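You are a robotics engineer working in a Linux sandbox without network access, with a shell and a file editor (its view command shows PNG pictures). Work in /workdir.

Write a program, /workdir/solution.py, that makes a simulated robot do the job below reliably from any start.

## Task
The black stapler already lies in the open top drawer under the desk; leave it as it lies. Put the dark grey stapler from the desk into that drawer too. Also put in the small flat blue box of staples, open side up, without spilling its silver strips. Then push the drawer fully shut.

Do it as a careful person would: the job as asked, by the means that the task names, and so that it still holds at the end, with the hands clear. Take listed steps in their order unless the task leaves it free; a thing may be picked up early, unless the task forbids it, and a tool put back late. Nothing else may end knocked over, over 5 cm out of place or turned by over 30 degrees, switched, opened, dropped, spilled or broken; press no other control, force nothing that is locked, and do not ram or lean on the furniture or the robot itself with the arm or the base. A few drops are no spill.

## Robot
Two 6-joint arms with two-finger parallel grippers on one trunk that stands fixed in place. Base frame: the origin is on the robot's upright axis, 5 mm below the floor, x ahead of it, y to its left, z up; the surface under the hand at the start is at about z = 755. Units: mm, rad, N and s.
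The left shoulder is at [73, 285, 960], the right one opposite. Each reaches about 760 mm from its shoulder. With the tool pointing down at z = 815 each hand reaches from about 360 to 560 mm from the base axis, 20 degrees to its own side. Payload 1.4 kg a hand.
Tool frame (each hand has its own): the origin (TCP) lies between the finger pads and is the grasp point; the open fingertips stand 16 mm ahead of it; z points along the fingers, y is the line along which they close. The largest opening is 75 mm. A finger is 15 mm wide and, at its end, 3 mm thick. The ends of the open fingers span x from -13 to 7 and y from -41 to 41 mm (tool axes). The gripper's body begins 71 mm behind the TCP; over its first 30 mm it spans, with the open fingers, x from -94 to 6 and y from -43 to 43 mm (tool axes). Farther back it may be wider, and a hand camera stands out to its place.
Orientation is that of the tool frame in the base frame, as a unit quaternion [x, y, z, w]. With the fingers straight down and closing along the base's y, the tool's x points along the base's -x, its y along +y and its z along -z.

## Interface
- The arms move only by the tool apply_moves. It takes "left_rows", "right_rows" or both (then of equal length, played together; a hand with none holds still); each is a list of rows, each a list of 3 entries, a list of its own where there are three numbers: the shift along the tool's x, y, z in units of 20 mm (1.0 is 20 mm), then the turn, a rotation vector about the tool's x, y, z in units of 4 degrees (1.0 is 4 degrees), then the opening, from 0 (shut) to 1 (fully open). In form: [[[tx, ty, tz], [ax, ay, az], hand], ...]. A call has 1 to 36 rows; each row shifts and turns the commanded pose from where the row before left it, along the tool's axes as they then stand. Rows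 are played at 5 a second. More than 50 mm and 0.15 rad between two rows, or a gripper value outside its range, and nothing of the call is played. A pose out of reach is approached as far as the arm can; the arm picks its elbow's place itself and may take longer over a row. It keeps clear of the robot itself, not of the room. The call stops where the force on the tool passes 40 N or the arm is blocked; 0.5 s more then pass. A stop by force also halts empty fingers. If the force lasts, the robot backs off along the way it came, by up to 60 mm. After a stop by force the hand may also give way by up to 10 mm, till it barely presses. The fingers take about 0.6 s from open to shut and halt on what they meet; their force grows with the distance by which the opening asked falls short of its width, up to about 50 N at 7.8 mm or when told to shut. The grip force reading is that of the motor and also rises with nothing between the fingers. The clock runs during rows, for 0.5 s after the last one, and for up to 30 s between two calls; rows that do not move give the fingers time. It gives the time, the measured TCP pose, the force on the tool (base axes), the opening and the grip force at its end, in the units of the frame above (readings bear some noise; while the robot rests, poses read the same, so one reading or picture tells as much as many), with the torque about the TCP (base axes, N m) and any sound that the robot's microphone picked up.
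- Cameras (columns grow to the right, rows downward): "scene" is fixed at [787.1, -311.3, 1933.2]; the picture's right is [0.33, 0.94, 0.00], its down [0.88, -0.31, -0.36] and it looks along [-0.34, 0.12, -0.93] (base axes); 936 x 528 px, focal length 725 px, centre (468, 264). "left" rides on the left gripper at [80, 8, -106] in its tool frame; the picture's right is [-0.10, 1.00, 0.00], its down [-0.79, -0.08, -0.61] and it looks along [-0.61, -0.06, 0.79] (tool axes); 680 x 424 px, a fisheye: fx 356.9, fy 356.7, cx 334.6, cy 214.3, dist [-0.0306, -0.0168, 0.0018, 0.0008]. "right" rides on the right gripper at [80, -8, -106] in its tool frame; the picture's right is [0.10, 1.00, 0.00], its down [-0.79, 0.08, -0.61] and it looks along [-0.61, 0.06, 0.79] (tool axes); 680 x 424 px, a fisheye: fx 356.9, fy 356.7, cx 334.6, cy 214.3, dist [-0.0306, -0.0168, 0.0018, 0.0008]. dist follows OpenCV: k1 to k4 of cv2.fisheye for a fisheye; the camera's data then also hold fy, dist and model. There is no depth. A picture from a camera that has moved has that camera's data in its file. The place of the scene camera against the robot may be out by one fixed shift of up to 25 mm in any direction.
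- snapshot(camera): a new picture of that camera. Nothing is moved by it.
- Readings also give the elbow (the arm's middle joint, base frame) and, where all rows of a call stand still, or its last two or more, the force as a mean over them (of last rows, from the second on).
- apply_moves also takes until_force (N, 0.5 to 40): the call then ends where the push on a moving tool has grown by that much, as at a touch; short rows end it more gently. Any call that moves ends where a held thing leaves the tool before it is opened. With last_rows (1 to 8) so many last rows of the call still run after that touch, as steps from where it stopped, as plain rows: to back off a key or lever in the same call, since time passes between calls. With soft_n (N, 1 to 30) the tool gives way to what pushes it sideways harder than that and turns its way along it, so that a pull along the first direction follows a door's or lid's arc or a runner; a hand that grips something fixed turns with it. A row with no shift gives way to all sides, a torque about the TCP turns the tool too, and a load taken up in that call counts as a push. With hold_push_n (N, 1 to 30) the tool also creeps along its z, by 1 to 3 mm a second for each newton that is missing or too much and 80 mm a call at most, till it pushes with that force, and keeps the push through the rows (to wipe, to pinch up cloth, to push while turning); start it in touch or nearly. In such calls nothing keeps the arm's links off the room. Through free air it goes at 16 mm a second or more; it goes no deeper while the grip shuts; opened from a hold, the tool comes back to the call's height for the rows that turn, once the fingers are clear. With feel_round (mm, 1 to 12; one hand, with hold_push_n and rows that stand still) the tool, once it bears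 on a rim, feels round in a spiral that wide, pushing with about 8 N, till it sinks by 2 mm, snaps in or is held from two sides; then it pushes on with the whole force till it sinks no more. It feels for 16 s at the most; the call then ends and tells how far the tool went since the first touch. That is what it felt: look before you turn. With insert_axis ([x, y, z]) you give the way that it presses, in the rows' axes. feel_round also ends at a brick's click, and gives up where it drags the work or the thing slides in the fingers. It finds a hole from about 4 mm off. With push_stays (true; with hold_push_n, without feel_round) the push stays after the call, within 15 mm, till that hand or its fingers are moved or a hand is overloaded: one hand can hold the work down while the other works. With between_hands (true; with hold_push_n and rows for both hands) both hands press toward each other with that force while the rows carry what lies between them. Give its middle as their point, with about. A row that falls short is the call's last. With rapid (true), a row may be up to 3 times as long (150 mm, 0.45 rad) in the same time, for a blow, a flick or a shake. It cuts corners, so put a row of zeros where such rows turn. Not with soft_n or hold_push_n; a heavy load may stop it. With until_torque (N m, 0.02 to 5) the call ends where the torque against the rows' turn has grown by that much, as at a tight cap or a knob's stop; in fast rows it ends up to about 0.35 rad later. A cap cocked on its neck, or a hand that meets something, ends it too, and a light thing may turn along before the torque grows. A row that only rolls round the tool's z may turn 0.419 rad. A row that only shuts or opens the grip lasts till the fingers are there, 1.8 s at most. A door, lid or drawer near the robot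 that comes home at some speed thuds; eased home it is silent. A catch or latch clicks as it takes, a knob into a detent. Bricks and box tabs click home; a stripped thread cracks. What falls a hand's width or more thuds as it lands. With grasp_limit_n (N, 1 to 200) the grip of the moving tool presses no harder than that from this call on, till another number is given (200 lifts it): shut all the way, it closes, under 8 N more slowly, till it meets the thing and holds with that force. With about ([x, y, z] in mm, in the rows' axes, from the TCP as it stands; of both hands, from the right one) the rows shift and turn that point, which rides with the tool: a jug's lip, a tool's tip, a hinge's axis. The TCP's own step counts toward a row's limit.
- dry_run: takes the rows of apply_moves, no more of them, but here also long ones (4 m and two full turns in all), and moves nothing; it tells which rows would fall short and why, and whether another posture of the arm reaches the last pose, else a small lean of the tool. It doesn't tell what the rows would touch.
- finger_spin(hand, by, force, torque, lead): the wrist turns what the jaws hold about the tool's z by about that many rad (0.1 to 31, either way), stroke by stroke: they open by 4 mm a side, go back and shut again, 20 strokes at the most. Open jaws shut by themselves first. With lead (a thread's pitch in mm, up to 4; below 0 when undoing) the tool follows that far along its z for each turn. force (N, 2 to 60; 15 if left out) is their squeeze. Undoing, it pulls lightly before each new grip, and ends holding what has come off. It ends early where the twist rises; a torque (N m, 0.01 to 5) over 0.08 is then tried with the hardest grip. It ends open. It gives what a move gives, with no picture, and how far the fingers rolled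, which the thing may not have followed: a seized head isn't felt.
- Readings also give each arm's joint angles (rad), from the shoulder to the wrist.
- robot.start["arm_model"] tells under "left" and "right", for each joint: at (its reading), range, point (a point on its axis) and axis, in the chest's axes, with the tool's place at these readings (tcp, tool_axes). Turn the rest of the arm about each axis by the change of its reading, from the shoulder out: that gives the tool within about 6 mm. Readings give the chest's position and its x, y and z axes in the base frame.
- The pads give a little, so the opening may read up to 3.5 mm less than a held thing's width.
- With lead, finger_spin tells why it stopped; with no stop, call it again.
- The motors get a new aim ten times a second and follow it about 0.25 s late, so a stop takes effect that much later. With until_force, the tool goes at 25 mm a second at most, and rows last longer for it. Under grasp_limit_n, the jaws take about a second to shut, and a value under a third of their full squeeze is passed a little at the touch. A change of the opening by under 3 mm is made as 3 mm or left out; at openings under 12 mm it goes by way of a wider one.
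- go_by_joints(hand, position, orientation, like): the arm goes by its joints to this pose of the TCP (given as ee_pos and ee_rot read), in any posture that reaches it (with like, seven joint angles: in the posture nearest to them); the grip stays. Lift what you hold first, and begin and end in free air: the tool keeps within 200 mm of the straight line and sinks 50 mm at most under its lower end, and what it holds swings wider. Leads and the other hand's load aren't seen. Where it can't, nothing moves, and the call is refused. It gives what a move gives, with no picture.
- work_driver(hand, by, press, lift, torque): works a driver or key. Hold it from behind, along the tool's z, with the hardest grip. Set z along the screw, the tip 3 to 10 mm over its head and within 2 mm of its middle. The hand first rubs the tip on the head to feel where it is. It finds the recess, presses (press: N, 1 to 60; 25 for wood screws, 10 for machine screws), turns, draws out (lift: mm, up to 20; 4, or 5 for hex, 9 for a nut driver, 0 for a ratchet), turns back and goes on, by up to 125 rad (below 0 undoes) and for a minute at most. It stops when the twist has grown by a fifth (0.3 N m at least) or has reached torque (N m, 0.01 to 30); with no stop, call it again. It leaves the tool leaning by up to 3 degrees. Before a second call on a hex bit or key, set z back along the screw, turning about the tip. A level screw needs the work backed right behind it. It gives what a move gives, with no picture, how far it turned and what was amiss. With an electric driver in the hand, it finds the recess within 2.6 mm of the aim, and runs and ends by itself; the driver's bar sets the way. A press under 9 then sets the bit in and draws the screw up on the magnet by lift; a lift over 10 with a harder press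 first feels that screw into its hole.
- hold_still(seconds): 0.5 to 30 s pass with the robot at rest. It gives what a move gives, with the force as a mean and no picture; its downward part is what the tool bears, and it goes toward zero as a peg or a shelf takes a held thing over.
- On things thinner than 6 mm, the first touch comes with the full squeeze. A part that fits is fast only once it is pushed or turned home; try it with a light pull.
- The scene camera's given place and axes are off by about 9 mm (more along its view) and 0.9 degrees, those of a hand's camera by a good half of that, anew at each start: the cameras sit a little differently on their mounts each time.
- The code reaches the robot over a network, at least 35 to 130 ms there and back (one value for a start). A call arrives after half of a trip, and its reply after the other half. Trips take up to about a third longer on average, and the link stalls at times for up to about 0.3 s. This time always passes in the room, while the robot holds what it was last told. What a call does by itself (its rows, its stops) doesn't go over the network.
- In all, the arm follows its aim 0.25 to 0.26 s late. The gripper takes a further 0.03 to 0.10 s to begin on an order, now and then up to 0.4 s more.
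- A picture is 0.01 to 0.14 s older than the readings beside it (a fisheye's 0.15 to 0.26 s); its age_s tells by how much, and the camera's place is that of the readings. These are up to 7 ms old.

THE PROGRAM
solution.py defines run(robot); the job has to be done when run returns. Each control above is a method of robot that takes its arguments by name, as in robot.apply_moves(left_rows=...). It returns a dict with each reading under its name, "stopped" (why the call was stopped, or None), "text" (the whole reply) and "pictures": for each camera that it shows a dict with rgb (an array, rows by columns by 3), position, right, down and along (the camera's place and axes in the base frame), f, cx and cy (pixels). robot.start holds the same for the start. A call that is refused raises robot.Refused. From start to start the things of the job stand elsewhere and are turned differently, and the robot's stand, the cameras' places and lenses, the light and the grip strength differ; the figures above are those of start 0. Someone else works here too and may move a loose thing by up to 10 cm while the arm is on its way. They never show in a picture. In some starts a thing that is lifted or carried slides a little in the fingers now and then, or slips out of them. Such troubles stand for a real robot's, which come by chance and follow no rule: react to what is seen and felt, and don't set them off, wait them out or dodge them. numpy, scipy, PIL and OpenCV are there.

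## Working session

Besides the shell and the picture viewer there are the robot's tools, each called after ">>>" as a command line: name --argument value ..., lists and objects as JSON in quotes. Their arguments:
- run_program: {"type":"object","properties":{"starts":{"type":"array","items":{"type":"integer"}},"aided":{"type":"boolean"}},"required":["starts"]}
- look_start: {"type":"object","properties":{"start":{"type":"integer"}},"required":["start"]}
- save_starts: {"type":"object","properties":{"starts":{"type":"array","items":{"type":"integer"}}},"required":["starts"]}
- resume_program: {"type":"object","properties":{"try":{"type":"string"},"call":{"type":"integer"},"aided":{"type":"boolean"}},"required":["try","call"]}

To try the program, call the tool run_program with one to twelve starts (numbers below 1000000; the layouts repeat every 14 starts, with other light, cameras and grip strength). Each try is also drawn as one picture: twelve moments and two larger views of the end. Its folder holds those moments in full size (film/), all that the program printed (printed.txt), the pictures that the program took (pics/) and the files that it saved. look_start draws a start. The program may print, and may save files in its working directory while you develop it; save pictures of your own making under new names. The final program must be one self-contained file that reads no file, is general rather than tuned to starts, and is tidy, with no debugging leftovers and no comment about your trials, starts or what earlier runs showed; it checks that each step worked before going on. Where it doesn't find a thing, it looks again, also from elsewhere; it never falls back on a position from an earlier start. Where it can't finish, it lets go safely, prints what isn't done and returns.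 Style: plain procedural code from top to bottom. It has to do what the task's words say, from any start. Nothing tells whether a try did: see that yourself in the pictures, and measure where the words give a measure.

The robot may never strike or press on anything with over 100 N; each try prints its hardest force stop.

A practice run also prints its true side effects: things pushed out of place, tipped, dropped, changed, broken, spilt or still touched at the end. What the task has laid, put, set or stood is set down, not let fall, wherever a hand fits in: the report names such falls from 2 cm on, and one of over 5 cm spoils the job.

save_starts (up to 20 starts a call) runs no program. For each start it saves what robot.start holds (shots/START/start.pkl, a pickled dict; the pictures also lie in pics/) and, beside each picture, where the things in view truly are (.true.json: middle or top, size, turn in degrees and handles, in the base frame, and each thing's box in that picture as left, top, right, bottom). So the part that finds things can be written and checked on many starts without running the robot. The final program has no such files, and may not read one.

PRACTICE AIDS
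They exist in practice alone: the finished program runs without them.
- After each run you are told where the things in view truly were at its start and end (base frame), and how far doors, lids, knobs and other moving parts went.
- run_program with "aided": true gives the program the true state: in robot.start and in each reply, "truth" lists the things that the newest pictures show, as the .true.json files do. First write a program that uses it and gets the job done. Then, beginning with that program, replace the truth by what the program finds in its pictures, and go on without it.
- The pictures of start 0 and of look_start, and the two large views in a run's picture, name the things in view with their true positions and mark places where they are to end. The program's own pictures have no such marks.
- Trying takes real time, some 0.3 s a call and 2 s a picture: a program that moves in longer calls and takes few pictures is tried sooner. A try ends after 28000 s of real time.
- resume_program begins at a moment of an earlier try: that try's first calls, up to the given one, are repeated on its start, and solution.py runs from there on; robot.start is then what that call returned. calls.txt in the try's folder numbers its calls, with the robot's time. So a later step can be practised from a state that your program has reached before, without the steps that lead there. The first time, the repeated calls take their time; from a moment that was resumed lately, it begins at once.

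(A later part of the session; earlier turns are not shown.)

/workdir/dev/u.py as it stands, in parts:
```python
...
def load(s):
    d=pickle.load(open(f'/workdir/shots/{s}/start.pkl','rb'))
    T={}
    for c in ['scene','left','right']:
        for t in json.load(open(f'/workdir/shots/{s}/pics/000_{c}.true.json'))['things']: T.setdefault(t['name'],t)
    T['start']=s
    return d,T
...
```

>>> run_program --starts '[300,301,302,303,304,305,306,307,308,309,310,311]'

```text
start 300: the program ran to its end; ended at 223 s after 121 calls; force stops 0; side effects: none; picture: runs/021_start300/film.png
truly, at the start (base frame, mm): grey stapler middle [298.0, -267.0, 761.0], turned -171.0 degrees; top desk drawer top [534.0, 45.0, 465.0], turned -176.0 degrees; staple box middle [467.0, -227.0, 752.0], turned -176.0 degrees; top drawer middle [534.0, 59.0, 492.0], slid to 341.0 (shut 0.0, open 350.0); grey stapler lever middle [300.0, -275.0, 789.0], turned to -0.0 degrees (shut 0.0, open 10.0); grey stapler release button middle [288.0, -198.0, 760.0], slid to -0.0 (shut 0.0, open 3.0); staple strip middle [441.0, -231.0, 752.0], turned -173.0 degrees; staple strip middle [467.0, -228.0, 752.0], turned -176.0 degrees; staple strip middle [493.0, -225.0, 752.0], turned -179.0 degrees
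truly, at the end (base frame, mm): top drawer middle [560.0, -281.0, 492.0], slid to -0.0 (shut 0.0, open 350.0); desk lamp middle [199.0, -775.0, 973.0], turned -86.0 degrees; desk lamp switch middle [275.0, -816.0, 767.0], slid to -0.0 (shut 0.0, open 2.0); invoice top sheet middle [-79.0, -556.0, 745.0], its own corners [[-20.0, -442.0, 745.0], [-166.0, -461.0, 745.0], [-139.0, -669.0, 745.0], [8.0, -650.0, 745.0]], 100% lying open; invoice bottom sheet middle [-84.0, -553.0, 745.0], its own corners [[-27.0, -438.0, 745.0], [-173.0, -461.0, 745.0], [-140.0, -668.0, 745.0], [6.0, -645.0, 745.0]], 100% lying open
truly, parts that move: top drawer slides from 0 (shut) to 350 (open) mm: 341 at the start, 0 to 341 on the way, -0 at the end; grey stapler lever turns from 0 (shut) to 10 (open) degrees: -0 at the start, -0 to -0 on the way, -0 at the end; grey stapler release button slides from 0 (shut) to 3 (open) mm: -0 at the start, -0 to -0 on the way, -0 at the end; drawer key turns from 0 (shut) to 90 (open) degrees: 0 at the start, 0 to 0 on the way, 0 at the end; desk lamp switch slides from 0 (shut) to 2 (open) mm: -0 at the start, -0 to -0 on the way, -0 at the end; black stapler lever turns from 0 (shut) to 12 (open) degrees: -0 at the start, -0 to -0 on the way, -0 at the end; black stapler release button slides from 0 (shut) to 3 (open) mm: -0 at the start, -0 to -0 on the way, -0 at the end; lock bar slides from 0 (shut) to 6 (open) mm: -0 at the start, -0 to -0 on the way, -0 at the end
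Done: both things are in the drawer and it is shut.

start 301: the program ran to its end; ended at 147 s after 87 calls; force stops 0; side effects: none; picture: runs/021_start301/film.png
truly, at the start (base frame, mm): grey stapler middle [242.0, -441.0, 772.0], turned 54.0 degrees; top desk drawer top [454.0, -93.0, 476.0], turned 174.0 degrees; staple box middle [339.0, -348.0, 763.0], turned 174.0 degrees; top drawer middle [457.0, -80.0, 503.0], slid to 341.0 (shut 0.0, open 350.0); grey stapler lever middle [236.0, -436.0, 800.0], turned to -0.0 degrees (shut 0.0, open 10.0); staple strip middle [313.0, -348.0, 763.0], turned 177.0 degrees; grey stapler tray middle [233.0, -434.0, 783.0], slid to 0.2 (shut 0.0, open 82.0); grey stapler magazine middle [245.0, -443.0, 788.0], turned to 0.0 degrees (shut 0.0, open 6.0); staple strip middle [339.0, -350.0, 763.0], turned 174.0 degrees; staple strip middle [364.0, -351.0, 763.0], turned 171.0 degrees; grey stapler release button middle [299.0, -482.0, 772.0], slid to -0.0 (shut 0.0, open 3.0); drawer key middle [321.0, 104.0, 586.0], turned to 0.0 degrees (shut 0.0, open 90.0)
truly, at the end (base frame, mm): top drawer middle [421.0, -419.0, 503.0], slid to -0.0 (shut 0.0, open 350.0); drawer key middle [285.0, -235.0, 586.0], turned to 0.0 degrees (shut 0.0, open 90.0)
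truly, parts that move: top drawer slides from 0 (shut) to 350 (open) mm: 341 at the start, 0 to 341 on the way, -0 at the end; grey stapler lever turns from 0 (shut) to 10 (open) degrees: -0 at the start, -0 to -0 on the way, -0 at the end; grey stapler tray slides from 0 (shut) to 82 (open) mm: 0.2 at the start, 0 to 0.2 on the way, 0 at the end; grey stapler magazine turns from 0 (shut) to 6 (open) degrees: 0 at the start, 0 to 0 on the way, 0 at the end; grey stapler release button slides from 0 (shut) to 3 (open) mm: -0 at the start, -0 to -0 on the way, -0 at the end; drawer key turns from 0 (shut) to 90 (open) degrees: 0 at the start, 0 to 0 on the way, 0 at the end; black stapler lever turns from 0 (shut) to 12 (open) degrees: -0 at the start, -0 to -0 on the way, -0 at the end; middle drawer slides from 0 (shut) to 350 (open) mm: 0 at the start, 0 to 0 on the way, 0 at the end
Done: both things are in the drawer and it is shut.

start 302: the program ran to its end; ended at 167 s after 99 calls; force stops 0; side effects: none; picture: runs/021_start302/film.png
truly, at the start (base frame, mm): grey stapler middle [286.0, -449.0, 771.0], turned 47.0 degrees; top desk drawer top [520.0, -52.0, 475.0], turned -179.0 degrees; staple box middle [434.0, -319.0, 762.0], turned -179.0 degrees; top drawer middle [521.0, -38.0, 502.0], slid to 341.0 (shut 0.0, open 350.0); staple strip middle [408.0, -321.0, 762.0], turned -176.0 degrees; grey stapler lever middle [280.0, -444.0, 799.0], turned to -0.0 degrees (shut 0.0, open 10.0); staple strip middle [434.0, -320.0, 762.0], turned -179.0 degrees; grey stapler tray middle [277.0, -441.0, 782.0], slid to 0.2 (shut 0.0, open 82.0); grey stapler magazine middle [288.0, -451.0, 786.0], turned to 0.0 degrees (shut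 0.0, open 6.0); staple strip middle [460.0, -318.0, 762.0], turned 178.0 degrees; drawer key middle [365.0, 129.0, 584.0], turned to 0.0 degrees (shut 0.0, open 90.0)
truly, at the end (base frame, mm): top drawer middle [524.0, -379.0, 502.0], slid to -0.0 (shut 0.0, open 350.0); desk lamp middle [130.0, -847.0, 983.0], turned -89.0 degrees; drawer key middle [368.0, -212.0, 584.0], turned to 0.0 degrees (shut 0.0, open 90.0)
truly, parts that move: top drawer slides from 0 (shut) to 350 (open) mm: 341 at the start, -0 to 341 on the way, -0 at the end; grey stapler lever turns from 0 (shut) to 10 (open) degrees: -0 at the start, -0 to -0 on the way, -0 at the end; grey stapler tray slides from 0 (shut) to 82 (open) mm: 0.2 at the start, 0.2 to 0.2 on the way, 0.2 at the end; grey stapler magazine turns from 0 (shut) to 6 (open) degrees: 0 at the start, 0 to 0 on the way, 0 at the end; drawer key turns from 0 (shut) to 90 (open) degrees: 0 at the start, 0 to 0 on the way, 0 at the end; black stapler lever turns from 0 (shut) to 12 (open) degrees: -0 at the start, -0 to -0 on the way, -0 at the end; middle drawer slides from 0 (shut) to 350 (open) mm: 0 at the start, 0 to 0 on the way, 0 at the end; lock bar slides from 0 (shut) to 6 (open) mm: -0 at the start, -0 to -0 on the way, -0 at the end
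Done: both things are in the drawer and it is shut.

start 303: the program ran to its end; ended at 169 s after 96 calls; force stops 0; side effects: none; picture: runs/021_start303/film.png
truly, at the start (base frame, mm): grey stapler middle [301.0, -486.0, 765.0], turned -21.0 degrees; top desk drawer top [528.0, -105.0, 470.0], turned 175.0 degrees; staple box middle [415.0, -361.0, 756.0], turned 175.0 degrees; top drawer middle [530.0, -91.0, 496.0], slid to 341.0 (shut 0.0, open 350.0); staple strip middle [389.0, -361.0, 756.0], turned 178.0 degrees; staple strip middle [415.0, -362.0, 756.0], turned 175.0 degrees; grey stapler lever middle [304.0, -479.0, 793.0], turned to -0.0 degrees (shut 0.0, open 10.0); grey stapler tray middle [305.0, -476.0, 776.0], slid to 0.2 (shut 0.0, open 82.0); staple strip middle [441.0, -364.0, 756.0], turned 172.0 degrees; grey stapler magazine middle [300.0, -489.0, 781.0], turned to 0.0 degrees (shut 0.0, open 6.0); drawer key middle [392.0, 91.0, 579.0], turned to 0.0 degrees (shut 0.0, open 90.0)
truly, at the end (base frame, mm): top drawer middle [498.0, -431.0, 496.0], slid to -0.0 (shut 0.0, open 350.0); drawer key middle [361.0, -248.0, 579.0], turned to 0.0 degrees (shut 0.0, open 90.0)
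truly, parts that move: top drawer slides from 0 (shut) to 350 (open) mm: 341 at the start, -0 to 341 on the way, -0 at the end; grey stapler lever turns from 0 (shut) to 10 (open) degrees: -0 at the start, -0 to -0 on the way, -0 at the end; grey stapler tray slides from 0 (shut) to 82 (open) mm: 0.2 at the start, 0 to 0.2 on the way, 0 at the end; grey stapler magazine turns from 0 (shut) to 6 (open) degrees: 0 at the start, 0 to 0 on the way, 0 at the end; drawer key turns from 0 (shut) to 90 (open) degrees: 0 at the start, 0 to 0 on the way, 0 at the end; black stapler lever turns from 0 (shut) to 12 (open) degrees: -0 at the start, -0 to -0 on the way, -0 at the end; middle drawer slides from 0 (shut) to 350 (open) mm: 0 at the start, 0 to 0 on the way, 0 at the end; lock bar slides from 0 (shut) to 6 (open) mm: -0 at the start, -0 to -0 on the way, -0 at the end
Done: both things are in the drawer and it is shut.

start 304: the program ran to its end; ended at 162 s after 97 calls; force stops 0; side effects: none; picture: runs/021_start304/film.png
truly, at the start (base frame, mm): grey stapler middle [297.0, -465.0, 761.0], turned 115.0 degrees; top desk drawer top [518.0, -81.0, 465.0], turned 177.0 degrees; staple box middle [415.0, -342.0, 752.0], turned 177.0 degrees; top drawer middle [520.0, -68.0, 492.0], slid to 341.0 (shut 0.0, open 350.0); grey stapler lever middle [290.0, -468.0, 789.0], turned to -0.0 degrees (shut 0.0, open 10.0); staple strip middle [389.0, -342.0, 752.0], turned 180.0 degrees; grey stapler magazine middle [300.0, -464.0, 777.0], turned to 0.0 degrees (shut 0.0, open 6.0); grey stapler release button middle [361.0, -436.0, 760.0], slid to -0.0 (shut 0.0, open 3.0); grey stapler tray middle [287.0, -470.0, 772.0], slid to 0.2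 (shut 0.0, open 82.0); staple strip middle [415.0, -343.0, 752.0], turned 177.0 degrees; staple strip middle [441.0, -343.0, 752.0], turned 174.0 degrees; drawer key middle [376.0, 110.0, 574.0], turned to 0.0 degrees (shut 0.0, open 90.0)
truly, at the end (base frame, mm): top drawer middle [500.0, -408.0, 492.0], slid to -0.0 (shut 0.0, open 350.0); drawer key middle [356.0, -231.0, 574.0], turned to 0.0 degrees (shut 0.0, open 90.0)
truly, parts that move: top drawer slides from 0 (shut) to 350 (open) mm: 341 at the start, -0 to 341 on the way, -0 at the end; grey stapler lever turns from 0 (shut) to 10 (open) degrees: -0 at the start, -0 to -0 on the way, -0 at the end; grey stapler magazine turns from 0 (shut) to 6 (open) degrees: 0 at the start, 0 to 0 on the way, 0 at the end; grey stapler release button slides from 0 (shut) to 3 (open) mm: -0 at the start, -0 to -0 on the way, -0 at the end; grey stapler tray slides from 0 (shut) to 82 (open) mm: 0.2 at the start, 0 to 0.2 on the way, 0 at the end; drawer key turns from 0 (shut) to 90 (open) degrees: 0 at the start, 0 to 0 on the way, 0 at the end; desk lamp switch slides from 0 (shut) to 2 (open) mm: -0 at the start, -0 to -0 on the way, -0 at the end; black stapler lever turns from 0 (shut) to 12 (open) degrees: -0 at the start, -0 to -0 on the way, -0 at the end
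Done: both things are in the drawer and it is shut.

start 305: the program ran to its end; ended at 234 s after 163 calls; force stops 0; side effects: none; picture: runs/021_start305/film.png
truly, at the start (base frame, mm): grey stapler middle [281.0, -301.0, 770.0], turned 140.0 degrees; top desk drawer top [524.0, -42.0, 474.0], turned -178.0 degrees; staple box middle [445.0, -310.0, 761.0], turned -178.0 degrees; top drawer middle [525.0, -28.0, 500.0], slid to 341.0 (shut 0.0, open 350.0); grey stapler lever middle [276.0, -307.0, 798.0], turned to -0.0 degrees (shut 0.0, open 10.0); grey stapler release button middle [326.0, -247.0, 769.0], slid to -0.0 (shut 0.0, open 3.0); staple strip middle [419.0, -313.0, 761.0], turned -175.0 degrees; staple strip middle [445.0, -311.0, 761.0], turned -178.0 degrees; staple strip middle [471.0, -309.0, 761.0], turned 179.0 degrees; drawer key middle [365.0, 136.0, 583.0], turned to 0.0 degrees (shut 0.0, open 90.0)
truly, at the end (base frame, mm): top drawer middle [537.0, -369.0, 500.0], slid to -0.0 (shut 0.0, open 350.0); desk lamp middle [154.0, -846.0, 982.0], turned -88.0 degrees; drawer key middle [377.0, -205.0, 583.0], turned to 0.0 degrees (shut 0.0, open 90.0)
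truly, parts that move: top drawer slides from 0 (shut) to 350 (open) mm: 341 at the start, 0 to 341.3 on the way, -0 at the end; grey stapler lever turns from 0 (shut) to 10 (open) degrees: -0 at the start, -0 to -0 on the way, -0 at the end; grey stapler release button slides from 0 (shut) to 3 (open) mm: -0 at the start, -0 to -0 on the way, -0 at the end; drawer key turns from 0 (shut) to 90 (open) degrees: 0 at the start, 0 to 0 on the way, 0 at the end; grey stapler tray slides from 0 (shut) to 82 (open) mm: 0.2 at the start, 0.2 to 0.2 on the way, 0.2 at the end; black stapler lever turns from 0 (shut) to 12 (open) degrees: -0 at the start, -0 to -0 on the way, -0 at the end; middle drawer slides from 0 (shut) to 350 (open) mm: 0 at the start, 0 to 0 on the way, 0 at the end; lock bar slides from 0 (shut) to 6 (open) mm: -0 at the start, -0 to -0 on the way, -0 at the end
Done: both things are in the drawer and it is shut.

start 306: the program ran to its end; ended at 249 s after 136 calls; force stops 0; side effects: none; picture: runs/021_start306/film.png
truly, at the start (base frame, mm): grey stapler middle [379.0, -275.0, 774.0], turned -141.0 degrees; top desk drawer top [380.0, 137.0, 478.0], turned -141.0 degrees; staple box middle [481.0, -125.0, 765.0], turned -141.0 degrees; top drawer middle [372.0, 148.0, 504.0], slid to 341.0 (shut 0.0, open 350.0); grey stapler release button middle [335.0, -221.0, 773.0], slid to -0.0 (shut 0.0, open 3.0); grey stapler lever middle [384.0, -281.0, 801.0], turned to -0.0 degrees (shut 0.0, open 10.0); staple strip middle [462.0, -143.0, 765.0], turned -138.0 degrees; staple strip middle [482.0, -126.0, 765.0], turned -141.0 degrees; staple strip middle [501.0, -108.0, 765.0], turned -144.0 degrees; drawer key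 middle [146.0, 180.0, 587.0], turned to 0.0 degrees (shut 0.0, open 90.0)
truly, at the end (base frame, mm): top drawer middle [589.0, -116.0, 504.0], slid to -0.0 (shut 0.0, open 350.0); invoice top sheet middle [221.0, -707.0, 758.0], its own corners [[205.0, -579.0, 758.0], [96.0, -679.0, 758.0], [238.0, -834.0, 758.0], [347.0, -735.0, 758.0]], 100% lying open; invoice bottom sheet middle [216.0, -707.0, 758.0], its own corners [[197.0, -580.0, 758.0], [90.0, -683.0, 758.0], [236.0, -834.0, 758.0], [343.0, -731.0, 758.0]], 100% lying open; desk lamp middle [575.0, -727.0, 985.0], turned -51.0 degrees
truly, parts that move: top drawer slides from 0 (shut) to 350 (open) mm: 341 at the start, -0 to 341 on the way, -0 at the end; grey stapler release button slides from 0 (shut) to 3 (open) mm: -0 at the start, -0 to -0 on the way, -0 at the end; grey stapler lever turns from 0 (shut) to 10 (open) degrees: -0 at the start, -0 to 0.5 on the way, -0 at the end; drawer key turns from 0 (shut) to 90 (open) degrees: 0 at the start, 0 to 0 on the way, 0 at the end; lock bar slides from 0 (shut) to 6 (open) mm: -0 at the start, -0 to -0 on the way, -0 at the end; black stapler lever turns from 0 (shut) to 12 (open) degrees: -0 at the start, -0 to -0 on the way, -0 at the end; black stapler tray slides from 0 (shut) to 82 (open) mm: 0.2 at the start, 0.2 to 0.2 on the way, 0.2 at the end; black stapler magazine turns from 0 (shut) to 8 (open) degrees: 0 at the start, 0 to 0 on the way, 0 at the end
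The stapler is not between the fingers; looking for it.
The stapler is not between the fingers; looking for it.
Done: both things are in the drawer and it is shut.

start 307: the program ran to its end; ended at 167 s after 92 calls; force stops 0; side effects: none; picture: runs/021_start307/film.png
truly, at the start (base frame, mm): grey stapler middle [228.0, -417.0, 771.0], turned 156.0 degrees; top desk drawer top [455.0, -47.0, 475.0], turned 177.0 degrees; staple box middle [352.0, -307.0, 762.0], turned 177.0 degrees; top drawer middle [456.0, -33.0, 502.0], slid to 341.0 (shut 0.0, open 350.0); grey stapler release button middle [257.0, -353.0, 771.0], slid to -0.0 (shut 0.0, open 3.0); staple strip middle [326.0, -308.0, 762.0], turned 180.0 degrees; staple strip middle [352.0, -309.0, 762.0], turned 177.0 degrees; grey stapler lever middle [225.0, -424.0, 799.0], turned to -0.0 degrees (shut 0.0, open 10.0); staple strip middle [378.0, -309.0, 762.0], turned 174.0 degrees; drawer key middle [311.0, 144.0, 584.0], turned to 0.0 degrees (shut 0.0, open 90.0)
truly, at the end (base frame, mm): top drawer middle [438.0, -373.0, 502.0], slid to -0.0 (shut 0.0, open 350.0); white box lid middle [443.0, -853.0, 939.0], turned 177.0 degrees; drawer key middle [293.0, -197.0, 584.0], turned to 0.0 degrees (shut 0.0, open 90.0)
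truly, parts that move: top drawer slides from 0 (shut) to 350 (open) mm: 341 at the start, -0 to 341 on the way, -0 at the end; grey stapler release button slides from 0 (shut) to 3 (open) mm: -0 at the start, -0 to -0 on the way, -0 at the end; grey stapler lever turns from 0 (shut) to 10 (open) degrees: -0 at the start, -0 to -0 on the way, -0 at the end; drawer key turns from 0 (shut) to 90 (open) degrees: 0 at the start, 0 to 0 on the way, 0 at the end; grey stapler tray slides from 0 (shut) to 82 (open) mm: 0.2 at the start, 0 to 0.2 on the way, 0 at the end; black stapler lever turns from 0 (shut) to 12 (open) degrees: -0 at the start, -0 to -0 on the way, -0 at the end; middle drawer slides from 0 (shut) to 350 (open) mm: 0 at the start, 0 to 0 on the way, 0 at the end; lock bar slides from 0 (shut) to 6 (open) mm: -0 at the start, -0 to -0 on the way, -0 at the end
Done: both things are in the drawer and it is shut.

start 308: the program ran to its end; ended at 158 s after 95 calls; force stops 0; side effects: none; picture: runs/021_start308/film.png
truly, at the start (base frame, mm): grey stapler middle [236.0, -370.0, 774.0], turned 89.0 degrees; top desk drawer top [525.0, -103.0, 478.0], turned 175.0 degrees; staple box middle [415.0, -361.0, 765.0], turned 175.0 degrees; top drawer middle [527.0, -90.0, 505.0], slid to 341.0 (shut 0.0, open 350.0); grey stapler lever middle [228.0, -370.0, 802.0], turned to -0.0 degrees (shut 0.0, open 10.0); grey stapler magazine middle [240.0, -370.0, 790.0], turned to 0.0 degrees (shut 0.0, open 6.0); grey stapler tray middle [225.0, -370.0, 785.0], slid to 0.2 (shut 0.0, open 82.0); staple strip middle [389.0, -361.0, 765.0], turned 178.0 degrees; staple strip middle [415.0, -362.0, 765.0], turned 175.0 degrees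; staple strip middle [441.0, -363.0, 765.0], turned 172.0 degrees; drawer key middle [388.0, 91.0, 587.0], turned to 0.0 degrees (shut 0.0, open 90.0)
truly, at the end (base frame, mm): top drawer middle [498.0, -430.0, 505.0], slid to 0.0 (shut 0.0, open 350.0); drawer key middle [359.0, -248.0, 587.0], turned to 0.0 degrees (shut 0.0, open 90.0)
truly, parts that move: top drawer slides from 0 (shut) to 350 (open) mm: 341 at the start, 0 to 341 on the way, 0 at the end; grey stapler lever turns from 0 (shut) to 10 (open) degrees: -0 at the start, -0 to -0 on the way, -0 at the end; grey stapler magazine turns from 0 (shut) to 6 (open) degrees: 0 at the start, 0 to 0 on the way, 0 at the end; grey stapler tray slides from 0 (shut) to 82 (open) mm: 0.2 at the start, 0 to 0.2 on the way, 0 at the end; drawer key turns from 0 (shut) to 90 (open) degrees: 0 at the start, 0 to 0 on the way, 0 at the end; black stapler lever turns from 0 (shut) to 12 (open) degrees: -0 at the start, -0 to -0 on the way, -0 at the end; middle drawer slides from 0 (shut) to 350 (open) mm: 0 at the start, 0 to 0 on the way, 0 at the end; lock bar slides from 0 (shut) to 6 (open) mm: -0 at the start, -0 to -0 on the way, -0 at the end
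Done: both things are in the drawer and it is shut.

start 309: the program ran to its end; ended at 175 s after 99 calls; force stops 0; side effects: none; picture: runs/021_start309/film.png
truly, at the start (base frame, mm): grey stapler middle [278.0, -373.0, 763.0], turned 93.0 degrees; top desk drawer top [518.0, -62.0, 467.0], turned 176.0 degrees; staple box middle [411.0, -320.0, 754.0], turned 176.0 degrees; top drawer middle [520.0, -48.0, 494.0], slid to 341.0 (shut 0.0, open 350.0); grey stapler lever middle [271.0, -373.0, 791.0], turned to -0.0 degrees (shut 0.0, open 10.0); grey stapler magazine middle [282.0, -372.0, 779.0], turned to 0.0 degrees (shut 0.0, open 6.0); grey stapler tray middle [267.0, -373.0, 774.0], slid to 0.2 (shut 0.0, open 82.0); grey stapler release button middle [348.0, -369.0, 763.0], slid to -0.0 (shut 0.0, open 3.0); staple strip middle [385.0, -320.0, 754.0], turned 179.0 degrees; staple strip middle [411.0, -321.0, 754.0], turned 176.0 degrees; staple strip middle [437.0, -322.0, 754.0], turned 173.0 degrees; drawer key middle [379.0, 132.0, 577.0], turned to 0.0 degrees (shut 0.0, open 90.0)
truly, at the end (base frame, mm): top drawer middle [495.0, -388.0, 494.0], slid to -0.0 (shut 0.0, open 350.0); desk lamp middle [63.0, -821.0, 975.0], turned -94.0 degrees
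truly, parts that move: top drawer slides from 0 (shut) to 350 (open) mm: 341 at the start, -0 to 341 on the way, -0 at the end; grey stapler lever turns from 0 (shut) to 10 (open) degrees: -0 at the start, -0 to -0 on the way, -0 at the end; grey stapler magazine turns from 0 (shut) to 6 (open) degrees: 0 at the start, 0 to 0 on the way, 0 at the end; grey stapler tray slides from 0 (shut) to 82 (open) mm: 0.2 at the start, 0.2 to 0.2 on the way, 0.2 at the end; grey stapler release button slides from 0 (shut) to 3 (open) mm: -0 at the start, -0 to -0 on the way, -0 at the end; drawer key turns from 0 (shut) to 90 (open) degrees: 0 at the start, 0 to 0 on the way, 0 at the end; black stapler lever turns from 0 (shut) to 12 (open) degrees: -0 at the start, -0 to -0 on the way, -0 at the end; black stapler tray slides from 0 (shut) to 82 (open) mm: 0.2 at the start, 0.2 to 0.2 on the way, 0.2 at the end
Done: both things are in the drawer and it is shut.

start 310: the program ran to its end; ended at 153 s after 92 calls; force stops 0; side effects: none; picture: runs/021_start310/film.png
truly, at the start (base frame, mm): grey stapler middle [297.0, -283.0, 765.0], turned 39.0 degrees; top desk drawer top [489.0, -17.0, 469.0], turned -176.0 degrees; staple box middle [418.0, -288.0, 756.0], turned -176.0 degrees; top drawer middle [489.0, -3.0, 496.0], slid to 341.0 (shut 0.0, open 350.0); grey stapler lever middle [292.0, -277.0, 793.0], turned to -0.0 degrees (shut 0.0, open 10.0); grey stapler tray middle [290.0, -274.0, 776.0], slid to 0.2 (shut 0.0, open 82.0); staple strip middle [392.0, -291.0, 756.0], turned -173.0 degrees; staple strip middle [418.0, -289.0, 756.0], turned -176.0 degrees; staple strip middle [444.0, -286.0, 756.0], turned -179.0 degrees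; drawer key middle [325.0, 156.0, 578.0], turned to 0.0 degrees (shut 0.0, open 90.0)
truly, at the end (base frame, mm): top drawer middle [510.0, -343.0, 496.0], slid to -0.0 (shut 0.0, open 350.0); desk lamp middle [141.0, -831.0, 977.0], turned -86.0 degrees
truly, parts that move: top drawer slides from 0 (shut) to 350 (open) mm: 341 at the start, 0 to 341 on the way, -0 at the end; grey stapler lever turns from 0 (shut) to 10 (open) degrees: -0 at the start, -0 to -0 on the way, -0 at the end; grey stapler tray slides from 0 (shut) to 82 (open) mm: 0.2 at the start, 0 to 0.2 on the way, 0 at the end; drawer key turns from 0 (shut) to 90 (open) degrees: 0 at the start, 0 to 0 on the way, 0 at the end; lock bar slides from 0 (shut) to 6 (open) mm: -0 at the start, -0 to -0 on the way, -0 at the end; black stapler lever turns from 0 (shut) to 12 (open) degrees: -0 at the start, -0 to -0 on the way, -0 at the end; black stapler tray slides from 0 (shut) to 82 (open) mm: 0.2 at the start, 0.2 to 0.2 on the way, 0.2 at the end; black stapler magazine turns from 0 (shut) to 8 (open) degrees: 0 at the start, 0 to 0 on the way, 0 at the end
Done: both things are in the drawer and it is shut.

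start 311: the program ran to its end; ended at 223 s after 119 calls; force stops 0; side effects: none; picture: runs/021_start311/film.png
truly, at the start (base frame, mm): grey stapler middle [286.0, -376.0, 768.0], turned -11.0 degrees; top desk drawer top [534.0, -81.0, 472.0], turned 179.0 degrees; staple box middle [440.0, -345.0, 759.0], turned 179.0 degrees; top drawer middle [535.0, -67.0, 498.0], slid to 341.0 (shut 0.0, open 350.0); grey stapler lever middle [288.0, -369.0, 795.0], turned to -0.0 degrees (shut 0.0, open 10.0); grey stapler tray middle [289.0, -365.0, 778.0], slid to 0.2 (shut 0.0, open 82.0); staple strip middle [414.0, -346.0, 759.0], turned -178.0 degrees; staple strip middle [440.0, -346.0, 759.0], turned 179.0 degrees; staple strip middle [466.0, -345.0, 759.0], turned 176.0 degrees; drawer key middle [385.0, 105.0, 581.0], turned to 0.0 degrees (shut 0.0, open 90.0)
truly, at the end (base frame, mm): top drawer middle [528.0, -408.0, 498.0], slid to -0.0 (shut 0.0, open 350.0); drawer key middle [377.0, -236.0, 581.0], turned to 0.0 degrees (shut 0.0, open 90.0); desk lamp middle [119.0, -863.0, 979.0], turned -91.0 degrees
truly, parts that move: top drawer slides from 0 (shut) to 350 (open) mm: 341 at the start, -0 to 341 on the way, -0 at the end; grey stapler lever turns from 0 (shut) to 10 (open) degrees: -0 at the start, -0 to -0 on the way, -0 at the end; grey stapler tray slides from 0 (shut) to 82 (open) mm: 0.2 at the start, 0 to 0.2 on the way, 0.2 at the end; drawer key turns from 0 (shut) to 90 (open) degrees: 0 at the start, 0 to 0 on the way, 0 at the end; black stapler lever turns from 0 (shut) to 12 (open) degrees: -0 at the start, -0 to -0 on the way, -0 at the end; black stapler tray slides from 0 (shut) to 82 (open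) mm: 0.2 at the start, 0.2 to 0.2 on the way, 0.2 at the end; black stapler magazine turns from 0 (shut) to 8 (open) degrees: 0 at the start, 0 to 0 on the way, 0 at the end; middle drawer slides from 0 (shut) to 350 (open) mm: 0 at the start, 0 to 0 on the way, 0 at the end
The stapler is not between the fingers; looking for it.
Done: both things are in the drawer and it is shut.
```

```bash
cd /workdir/dev; ls ../runs/021_start306 ../runs/021_start306/pics | head -70 | tr '\n' ' '; echo; sed -n 1,4p ../runs/021_start306/calls.txt | cut -c1-200; cat ../runs/021_start306/pics/$(ls ../runs/021_start306/pics | grep scene.json | head -1); cat mont.py | head -20
```

```text
../runs/021_start306: calls.txt film film.png pics printed.txt solution.py  ../runs/021_start306/pics: 000_left.json 000_left.png 000_right.json 000_right.png 000_scene.json 000_scene.png 001_right.json 001_right.png 002_left.json 002_left.png 003_scene.json 003_scene.png 004_right.json 004_right.png 005_left.json 005_left.png 006_scene.json 006_scene.png 007_scene.json 007_scene.png 011_right.json 011_right.png 014_right.json 014_right.png 016_right.json 016_right.png 027_right.json 027_right.png 033_scene.json 033_scene.png 034_right.json 034_right.png 038_right.json 038_right.png 040_right.json 040_right.png 042_right.json 042_right.png 057_scene.json 057_scene.png 058_right.json 058_right.png 062_right.json 062_right.png 064_right.json 064_right.png 066_right.json 066_right.png 077_right.json 077_right.png 082_right.json 082_right.png 085_right.json 085_right.png 092_right.json 092_right.png 096_right.json 096_right.png 099_right.json 099_right.png 101_right.json 
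1 1.3 s snapshot
2 1.9 s snapshot
3 2.5 s snapshot
4 4.1 s snapshot
{"position": [353.7, -103.3, 1678.8], "right": [-0.7726, -0.6346, -0.02], "down": [-0.6348, 0.7718, 0.0376], "along": [-0.0084, 0.0417, -0.9991], "f": 668.7, "cx": 468.0, "cy": 264.0, "age_s": 0.095}import pickle,json,cv2,numpy as np
for g in range(0,20,4):
    ims=[]
    for s in range(g,g+4):
        d=pickle.load(open(f'shots/{s}/start.pkl','rb'))
        im=d['pictures']['scene']['rgb'][...,::-1].copy()
        cv2.putText(im,str(s),(10,30),0,1,(0,0,255),2)
        ims.append(im)
    cv2.imwrite(f'dev/m{g}.png',np.vstack([np.hstack(ims[:2]),np.hstack(ims[2:])]))
for s in range(20):
    d=pickle.load(open(f'shots/{s}/start.pkl','rb'))
    T={}
    for c in ['scene','left','right']:
        for t in json.load(open(f'shots/{s}/pics/000_{c}.true.json'))['things']: T.setdefault(t['name'],t)
    p=d['pictures']['scene']
    print(s,'L',d['left_ee_pos'],'R',d['right_ee_pos'],'cam',p['position'],p['along'],p['f'],p['rgb'].shape)
    for n,t in T.items():
        if n in('staple strip','grey stapler magazine','grey stapler tray'):continue
        print('    ',{k:v for k,v in t.items() if k not in('box','moves','tilt')})
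```

```bash
cd /workdir/dev; cat > inside.py <<'E'
import glob,json,sys,cv2,numpy as np,re
run=sys.argv[1];tiles=[]
for d in sorted(glob.glob('../runs/%s_start*'%run)):
    s=int(d.split('start')[1])
    T=[t for t in json.load(open('../shots/%d/pics/000_scene.true.json'%(s%14)))['things'] if t['name']=='top desk drawer'][0]
    c=np.array(T.get('top') or T.get('centre'),float)
    fs=sorted(glob.glob(d+'/pics/*_scene.png'));best=None
    for f in fs[1:]:
        J=json.load(open(f[:-3]+'json'));v=c-J['position'];z=v@J['along']
        u,w=J['cx']+J['f']*(v@J['right'])/z,J['cy']+J['f']*(v@J['down'])/z;r=240*J['f']/z
        M=np.array([[200/r,0,200-200/r*u],[0,200/r,200-200/r*w]])
        im=cv2.warpAffine(cv2.imread(f),M,(400,400),flags=cv2.INTER_CUBIC)
        k=im[70:330,70:330].astype(int);blue=((k[...,0]>k[...,2]+45)&(k[...,0]>k[...,1]+20)).sum()
        if blue>60 and f!=fs[-1] or (best is None and f==fs[-2]):best=im,f
    im,f=best;cv2.putText(im,'%d #%s'%(s,f.split('/')[-1][:3]),(6,24),0,.7,(0,0,255),2);tiles.append(im)
while len(tiles)%4:tiles.append(0*tiles[0])
cv2.imwrite('v.png',np.vstack([np.hstack(tiles[i:i+4]) for i in range(0,len(tiles),4)]))
E
python3 inside.py 021
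```

```text
(no output)
```

View /workdir/dev/v.png

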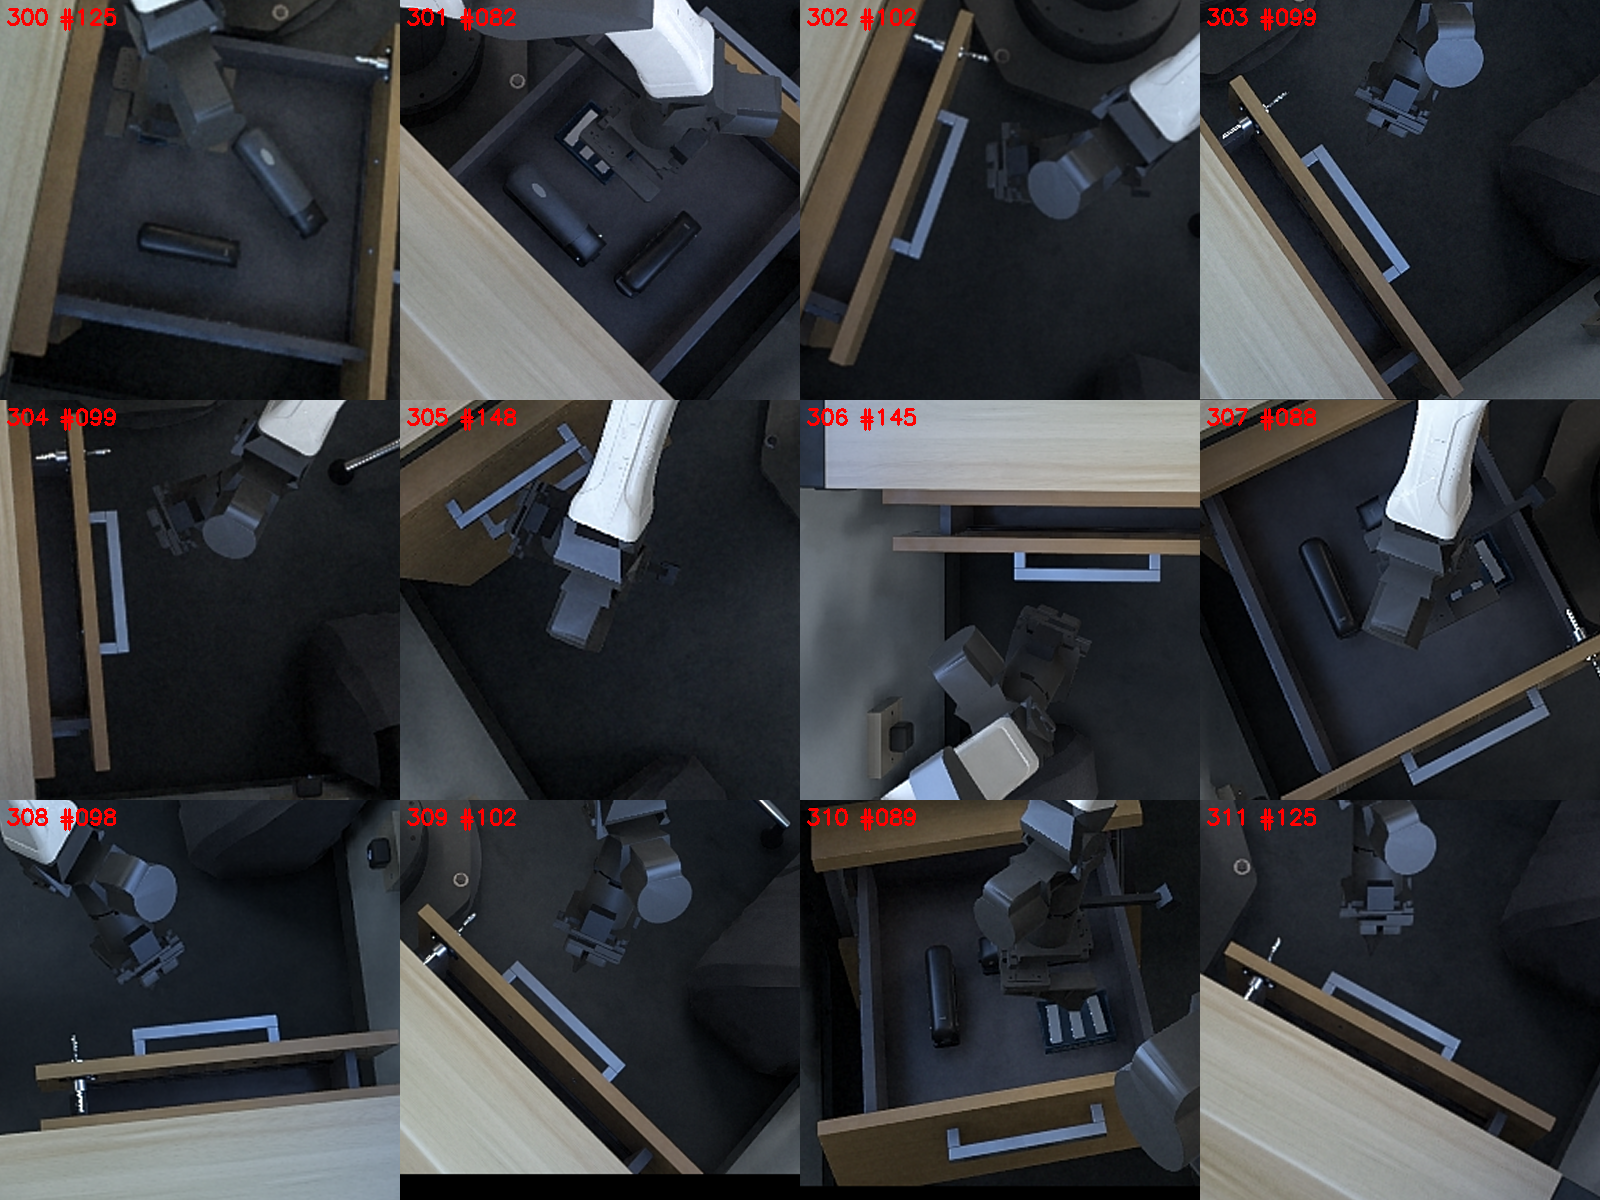

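```bash
cd /workdir/dev; cat > inside.py <<'E'
import glob,json,sys,cv2,numpy as np,re
run=sys.argv[1];tiles=[]
for d in sorted(glob.glob('../runs/%s_start*'%run)):
    s=int(d.split('start')[1])
    T=[t for t in json.load(open('../shots/%d/pics/000_scene.true.json'%(s%14)))['things'] if t['name']=='top desk drawer'][0]
    c=np.array(T.get('top') or T.get('centre'),float)
    fs=sorted(glob.glob(d+'/pics/*_scene.png'));best=None;w0=None
    for f in fs:
        J=json.load(open(f[:-3]+'json'));v=c-J['position'];z=v@J['along']
        u,w=J['cx']+J['f']*(v@J['right'])/z,J['cy']+J['f']*(v@J['down'])/z;r=240*J['f']/z
        M=np.array([[140/r,0,140-140/r*u],[0,140/r,140-140/r*w]])
        im=cv2.warpAffine(cv2.imread(f),M,(280,280),flags=cv2.INTER_CUBIC)
        k=im.astype(float);wood=(k[...,2]>1.5*k[...,0]+8)
        if w0 is None:w0=wood
        if (wood&~cv2.dilate(w0.astype('u1'),np.ones((5,5))).astype(bool)).sum()<0.3*wood.sum() and (wood&w0).sum()>0.6*w0.sum() and f!=fs[-1]:best=im,f
    im,f=best;n=int(f.split('/')[-1][:3])
    h=[g for g in sorted(glob.glob(d+'/pics/*t.png')) if int(g.split('/')[-1][:3])<n][-1]
    h=cv2.resize(cv2.imread(h)[:,60:620],(370,280),interpolation=cv2.INTER_AREA)
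    im=(255*(np.hstack([im,h])/255)**0.65).astype('u1')
    cv2.putText(im,'%d #%d'%(s,n),(6,24),0,.7,(0,0,255),2);tiles.append(im)
while len(tiles)%3:tiles.append(0*tiles[0])
cv2.imwrite('v.png',np.vstack([np.hstack(tiles[i:i+3]) for i in range(0,len(tiles),3)]))
E
python3 inside.py 021
```

```text
Traceback (most recent call last):
  File "/workdir/dev/inside.py", line 17, in <module>
    h=[g for g in sorted(glob.glob(d+'/pics/*t.png')) if int(g.split('/')[-1][:3])<n][-1]
      ~~~~~~~~~~~~~~~~~~~~~~~~~~~~~~~~~~~~~~~~~~~~~~~~~~~~~~~~~~~~~~~~~~~~~~~~~~~~~~~^^^^
IndexError: list index out of range
```

View /workdir/dev/v.png

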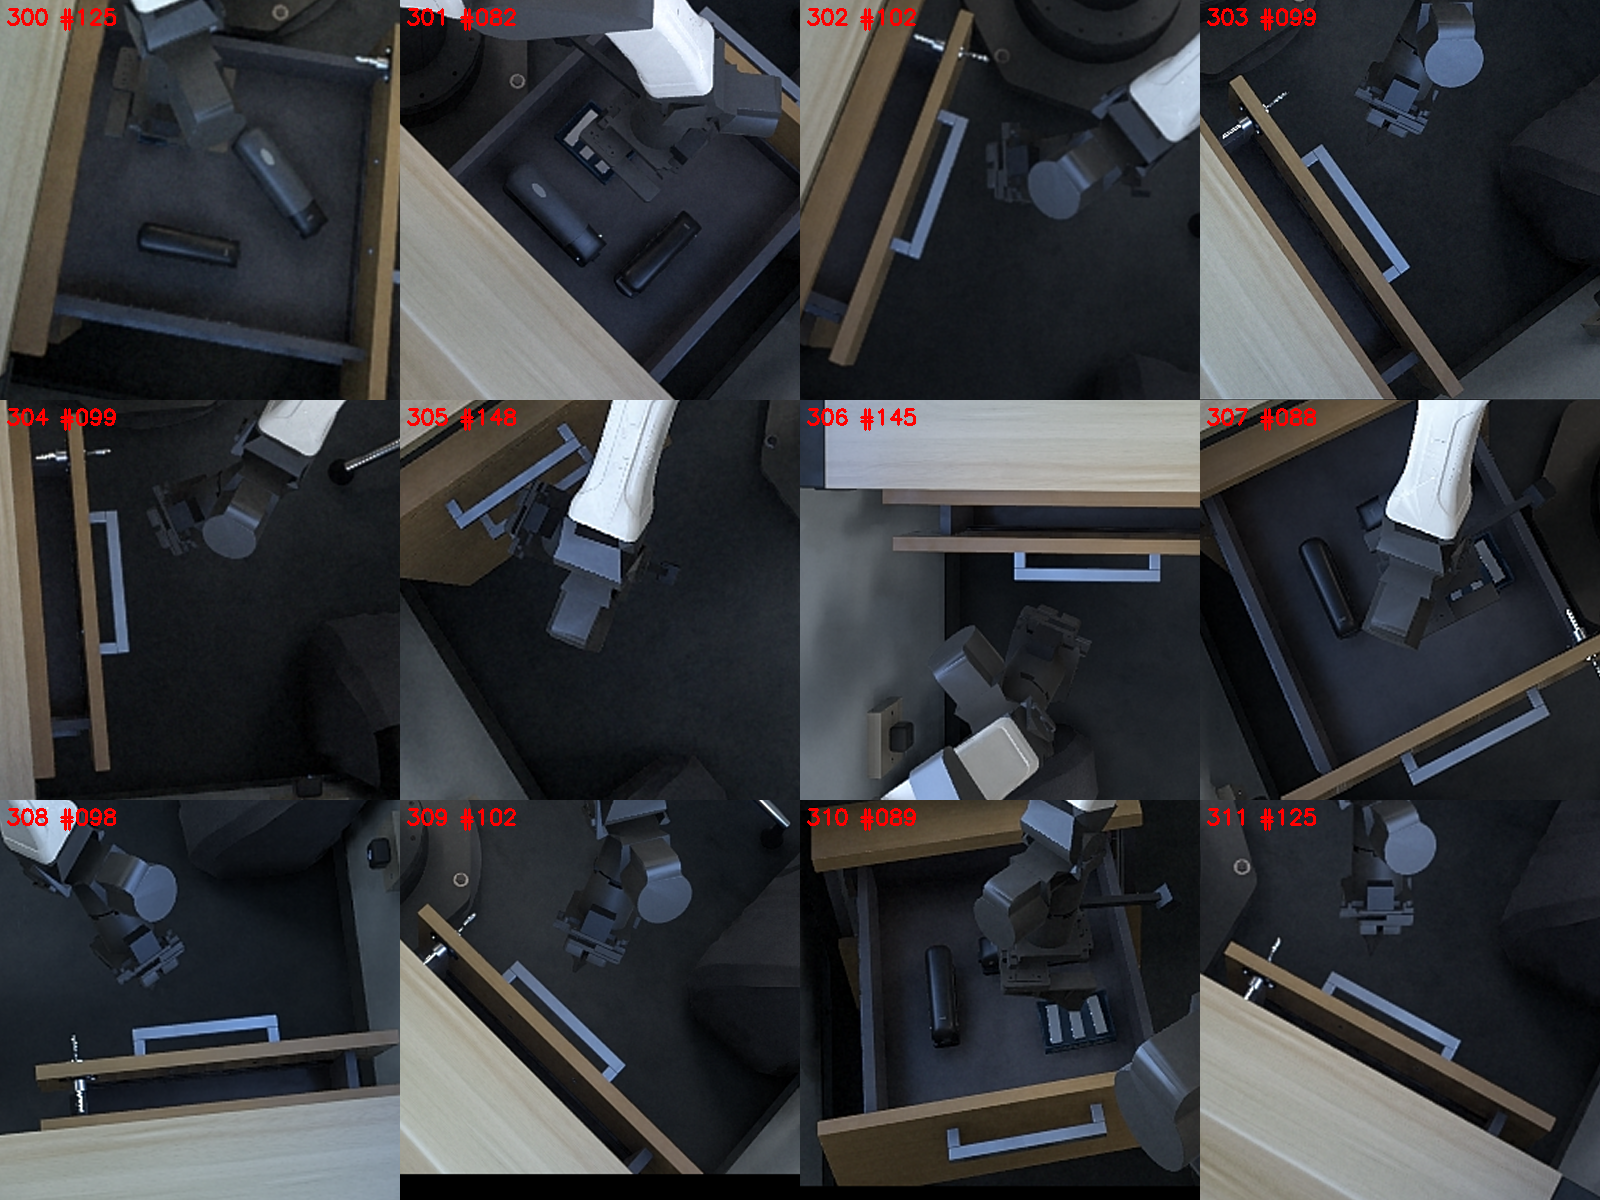

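```bash
cd /workdir/dev; cat > inside.py <<'E'
import glob,json,sys,cv2,numpy as np,re
run=sys.argv[1];tiles=[]
for d in sorted(glob.glob('../runs/%s_start*'%run)):
    s=int(d.split('start')[1])
    T=[t for t in json.load(open('../shots/%d/pics/000_scene.true.json'%(s%14)))['things'] if t['name']=='top desk drawer'][0]
    c=np.array(T.get('top') or T.get('centre'),float)
    pics=sorted(glob.glob(d+'/pics/*.png'))[3:]
    calls=[int(l.split()[0]) for l in open(d+'/calls.txt') if 'snapshot' in l]
    assert len(calls)==len(pics)
    i=[i for i in range(2,len(pics)-3) if 'scene' in pics[i] and calls[i]-calls[i-1]==1 and 'scene' not in pics[i-2] and calls[i-1]-calls[i-2]==4]
    i=i[-1] if i else [i for i in range(20,len(pics)) if 'scene' in pics[i]][0]
    f=pics[i];J=json.load(open(f[:-3]+'json'));v=c-J['position'];z=v@J['along']
    u,w=J['cx']+J['f']*(v@J['right'])/z,J['cy']+J['f']*(v@J['down'])/z;r=220*J['f']/z
    im=cv2.warpAffine(cv2.imread(f),np.array([[140/r,0,140-140/r*u],[0,140/r,140-140/r*w]]),(280,280),flags=cv2.INTER_CUBIC)
    h=cv2.resize(cv2.imread(pics[i-1])[:,60:620],(370,280),interpolation=cv2.INTER_AREA)
    im=(255*(np.hstack([im,h])/255)**0.65).astype('u1')
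    cv2.putText(im,'%d #%d'%(s,calls[i]),(6,24),0,.7,(0,0,255),2);tiles.append(im)
while len(tiles)%3:tiles.append(0*tiles[0])
cv2.imwrite('inside_%s.png'%run,np.vstack([np.hstack(tiles[i:i+3]) for i in range(0,len(tiles),3)]))
E
python3 inside.py 021 && echo ok
```

```text
ok
```

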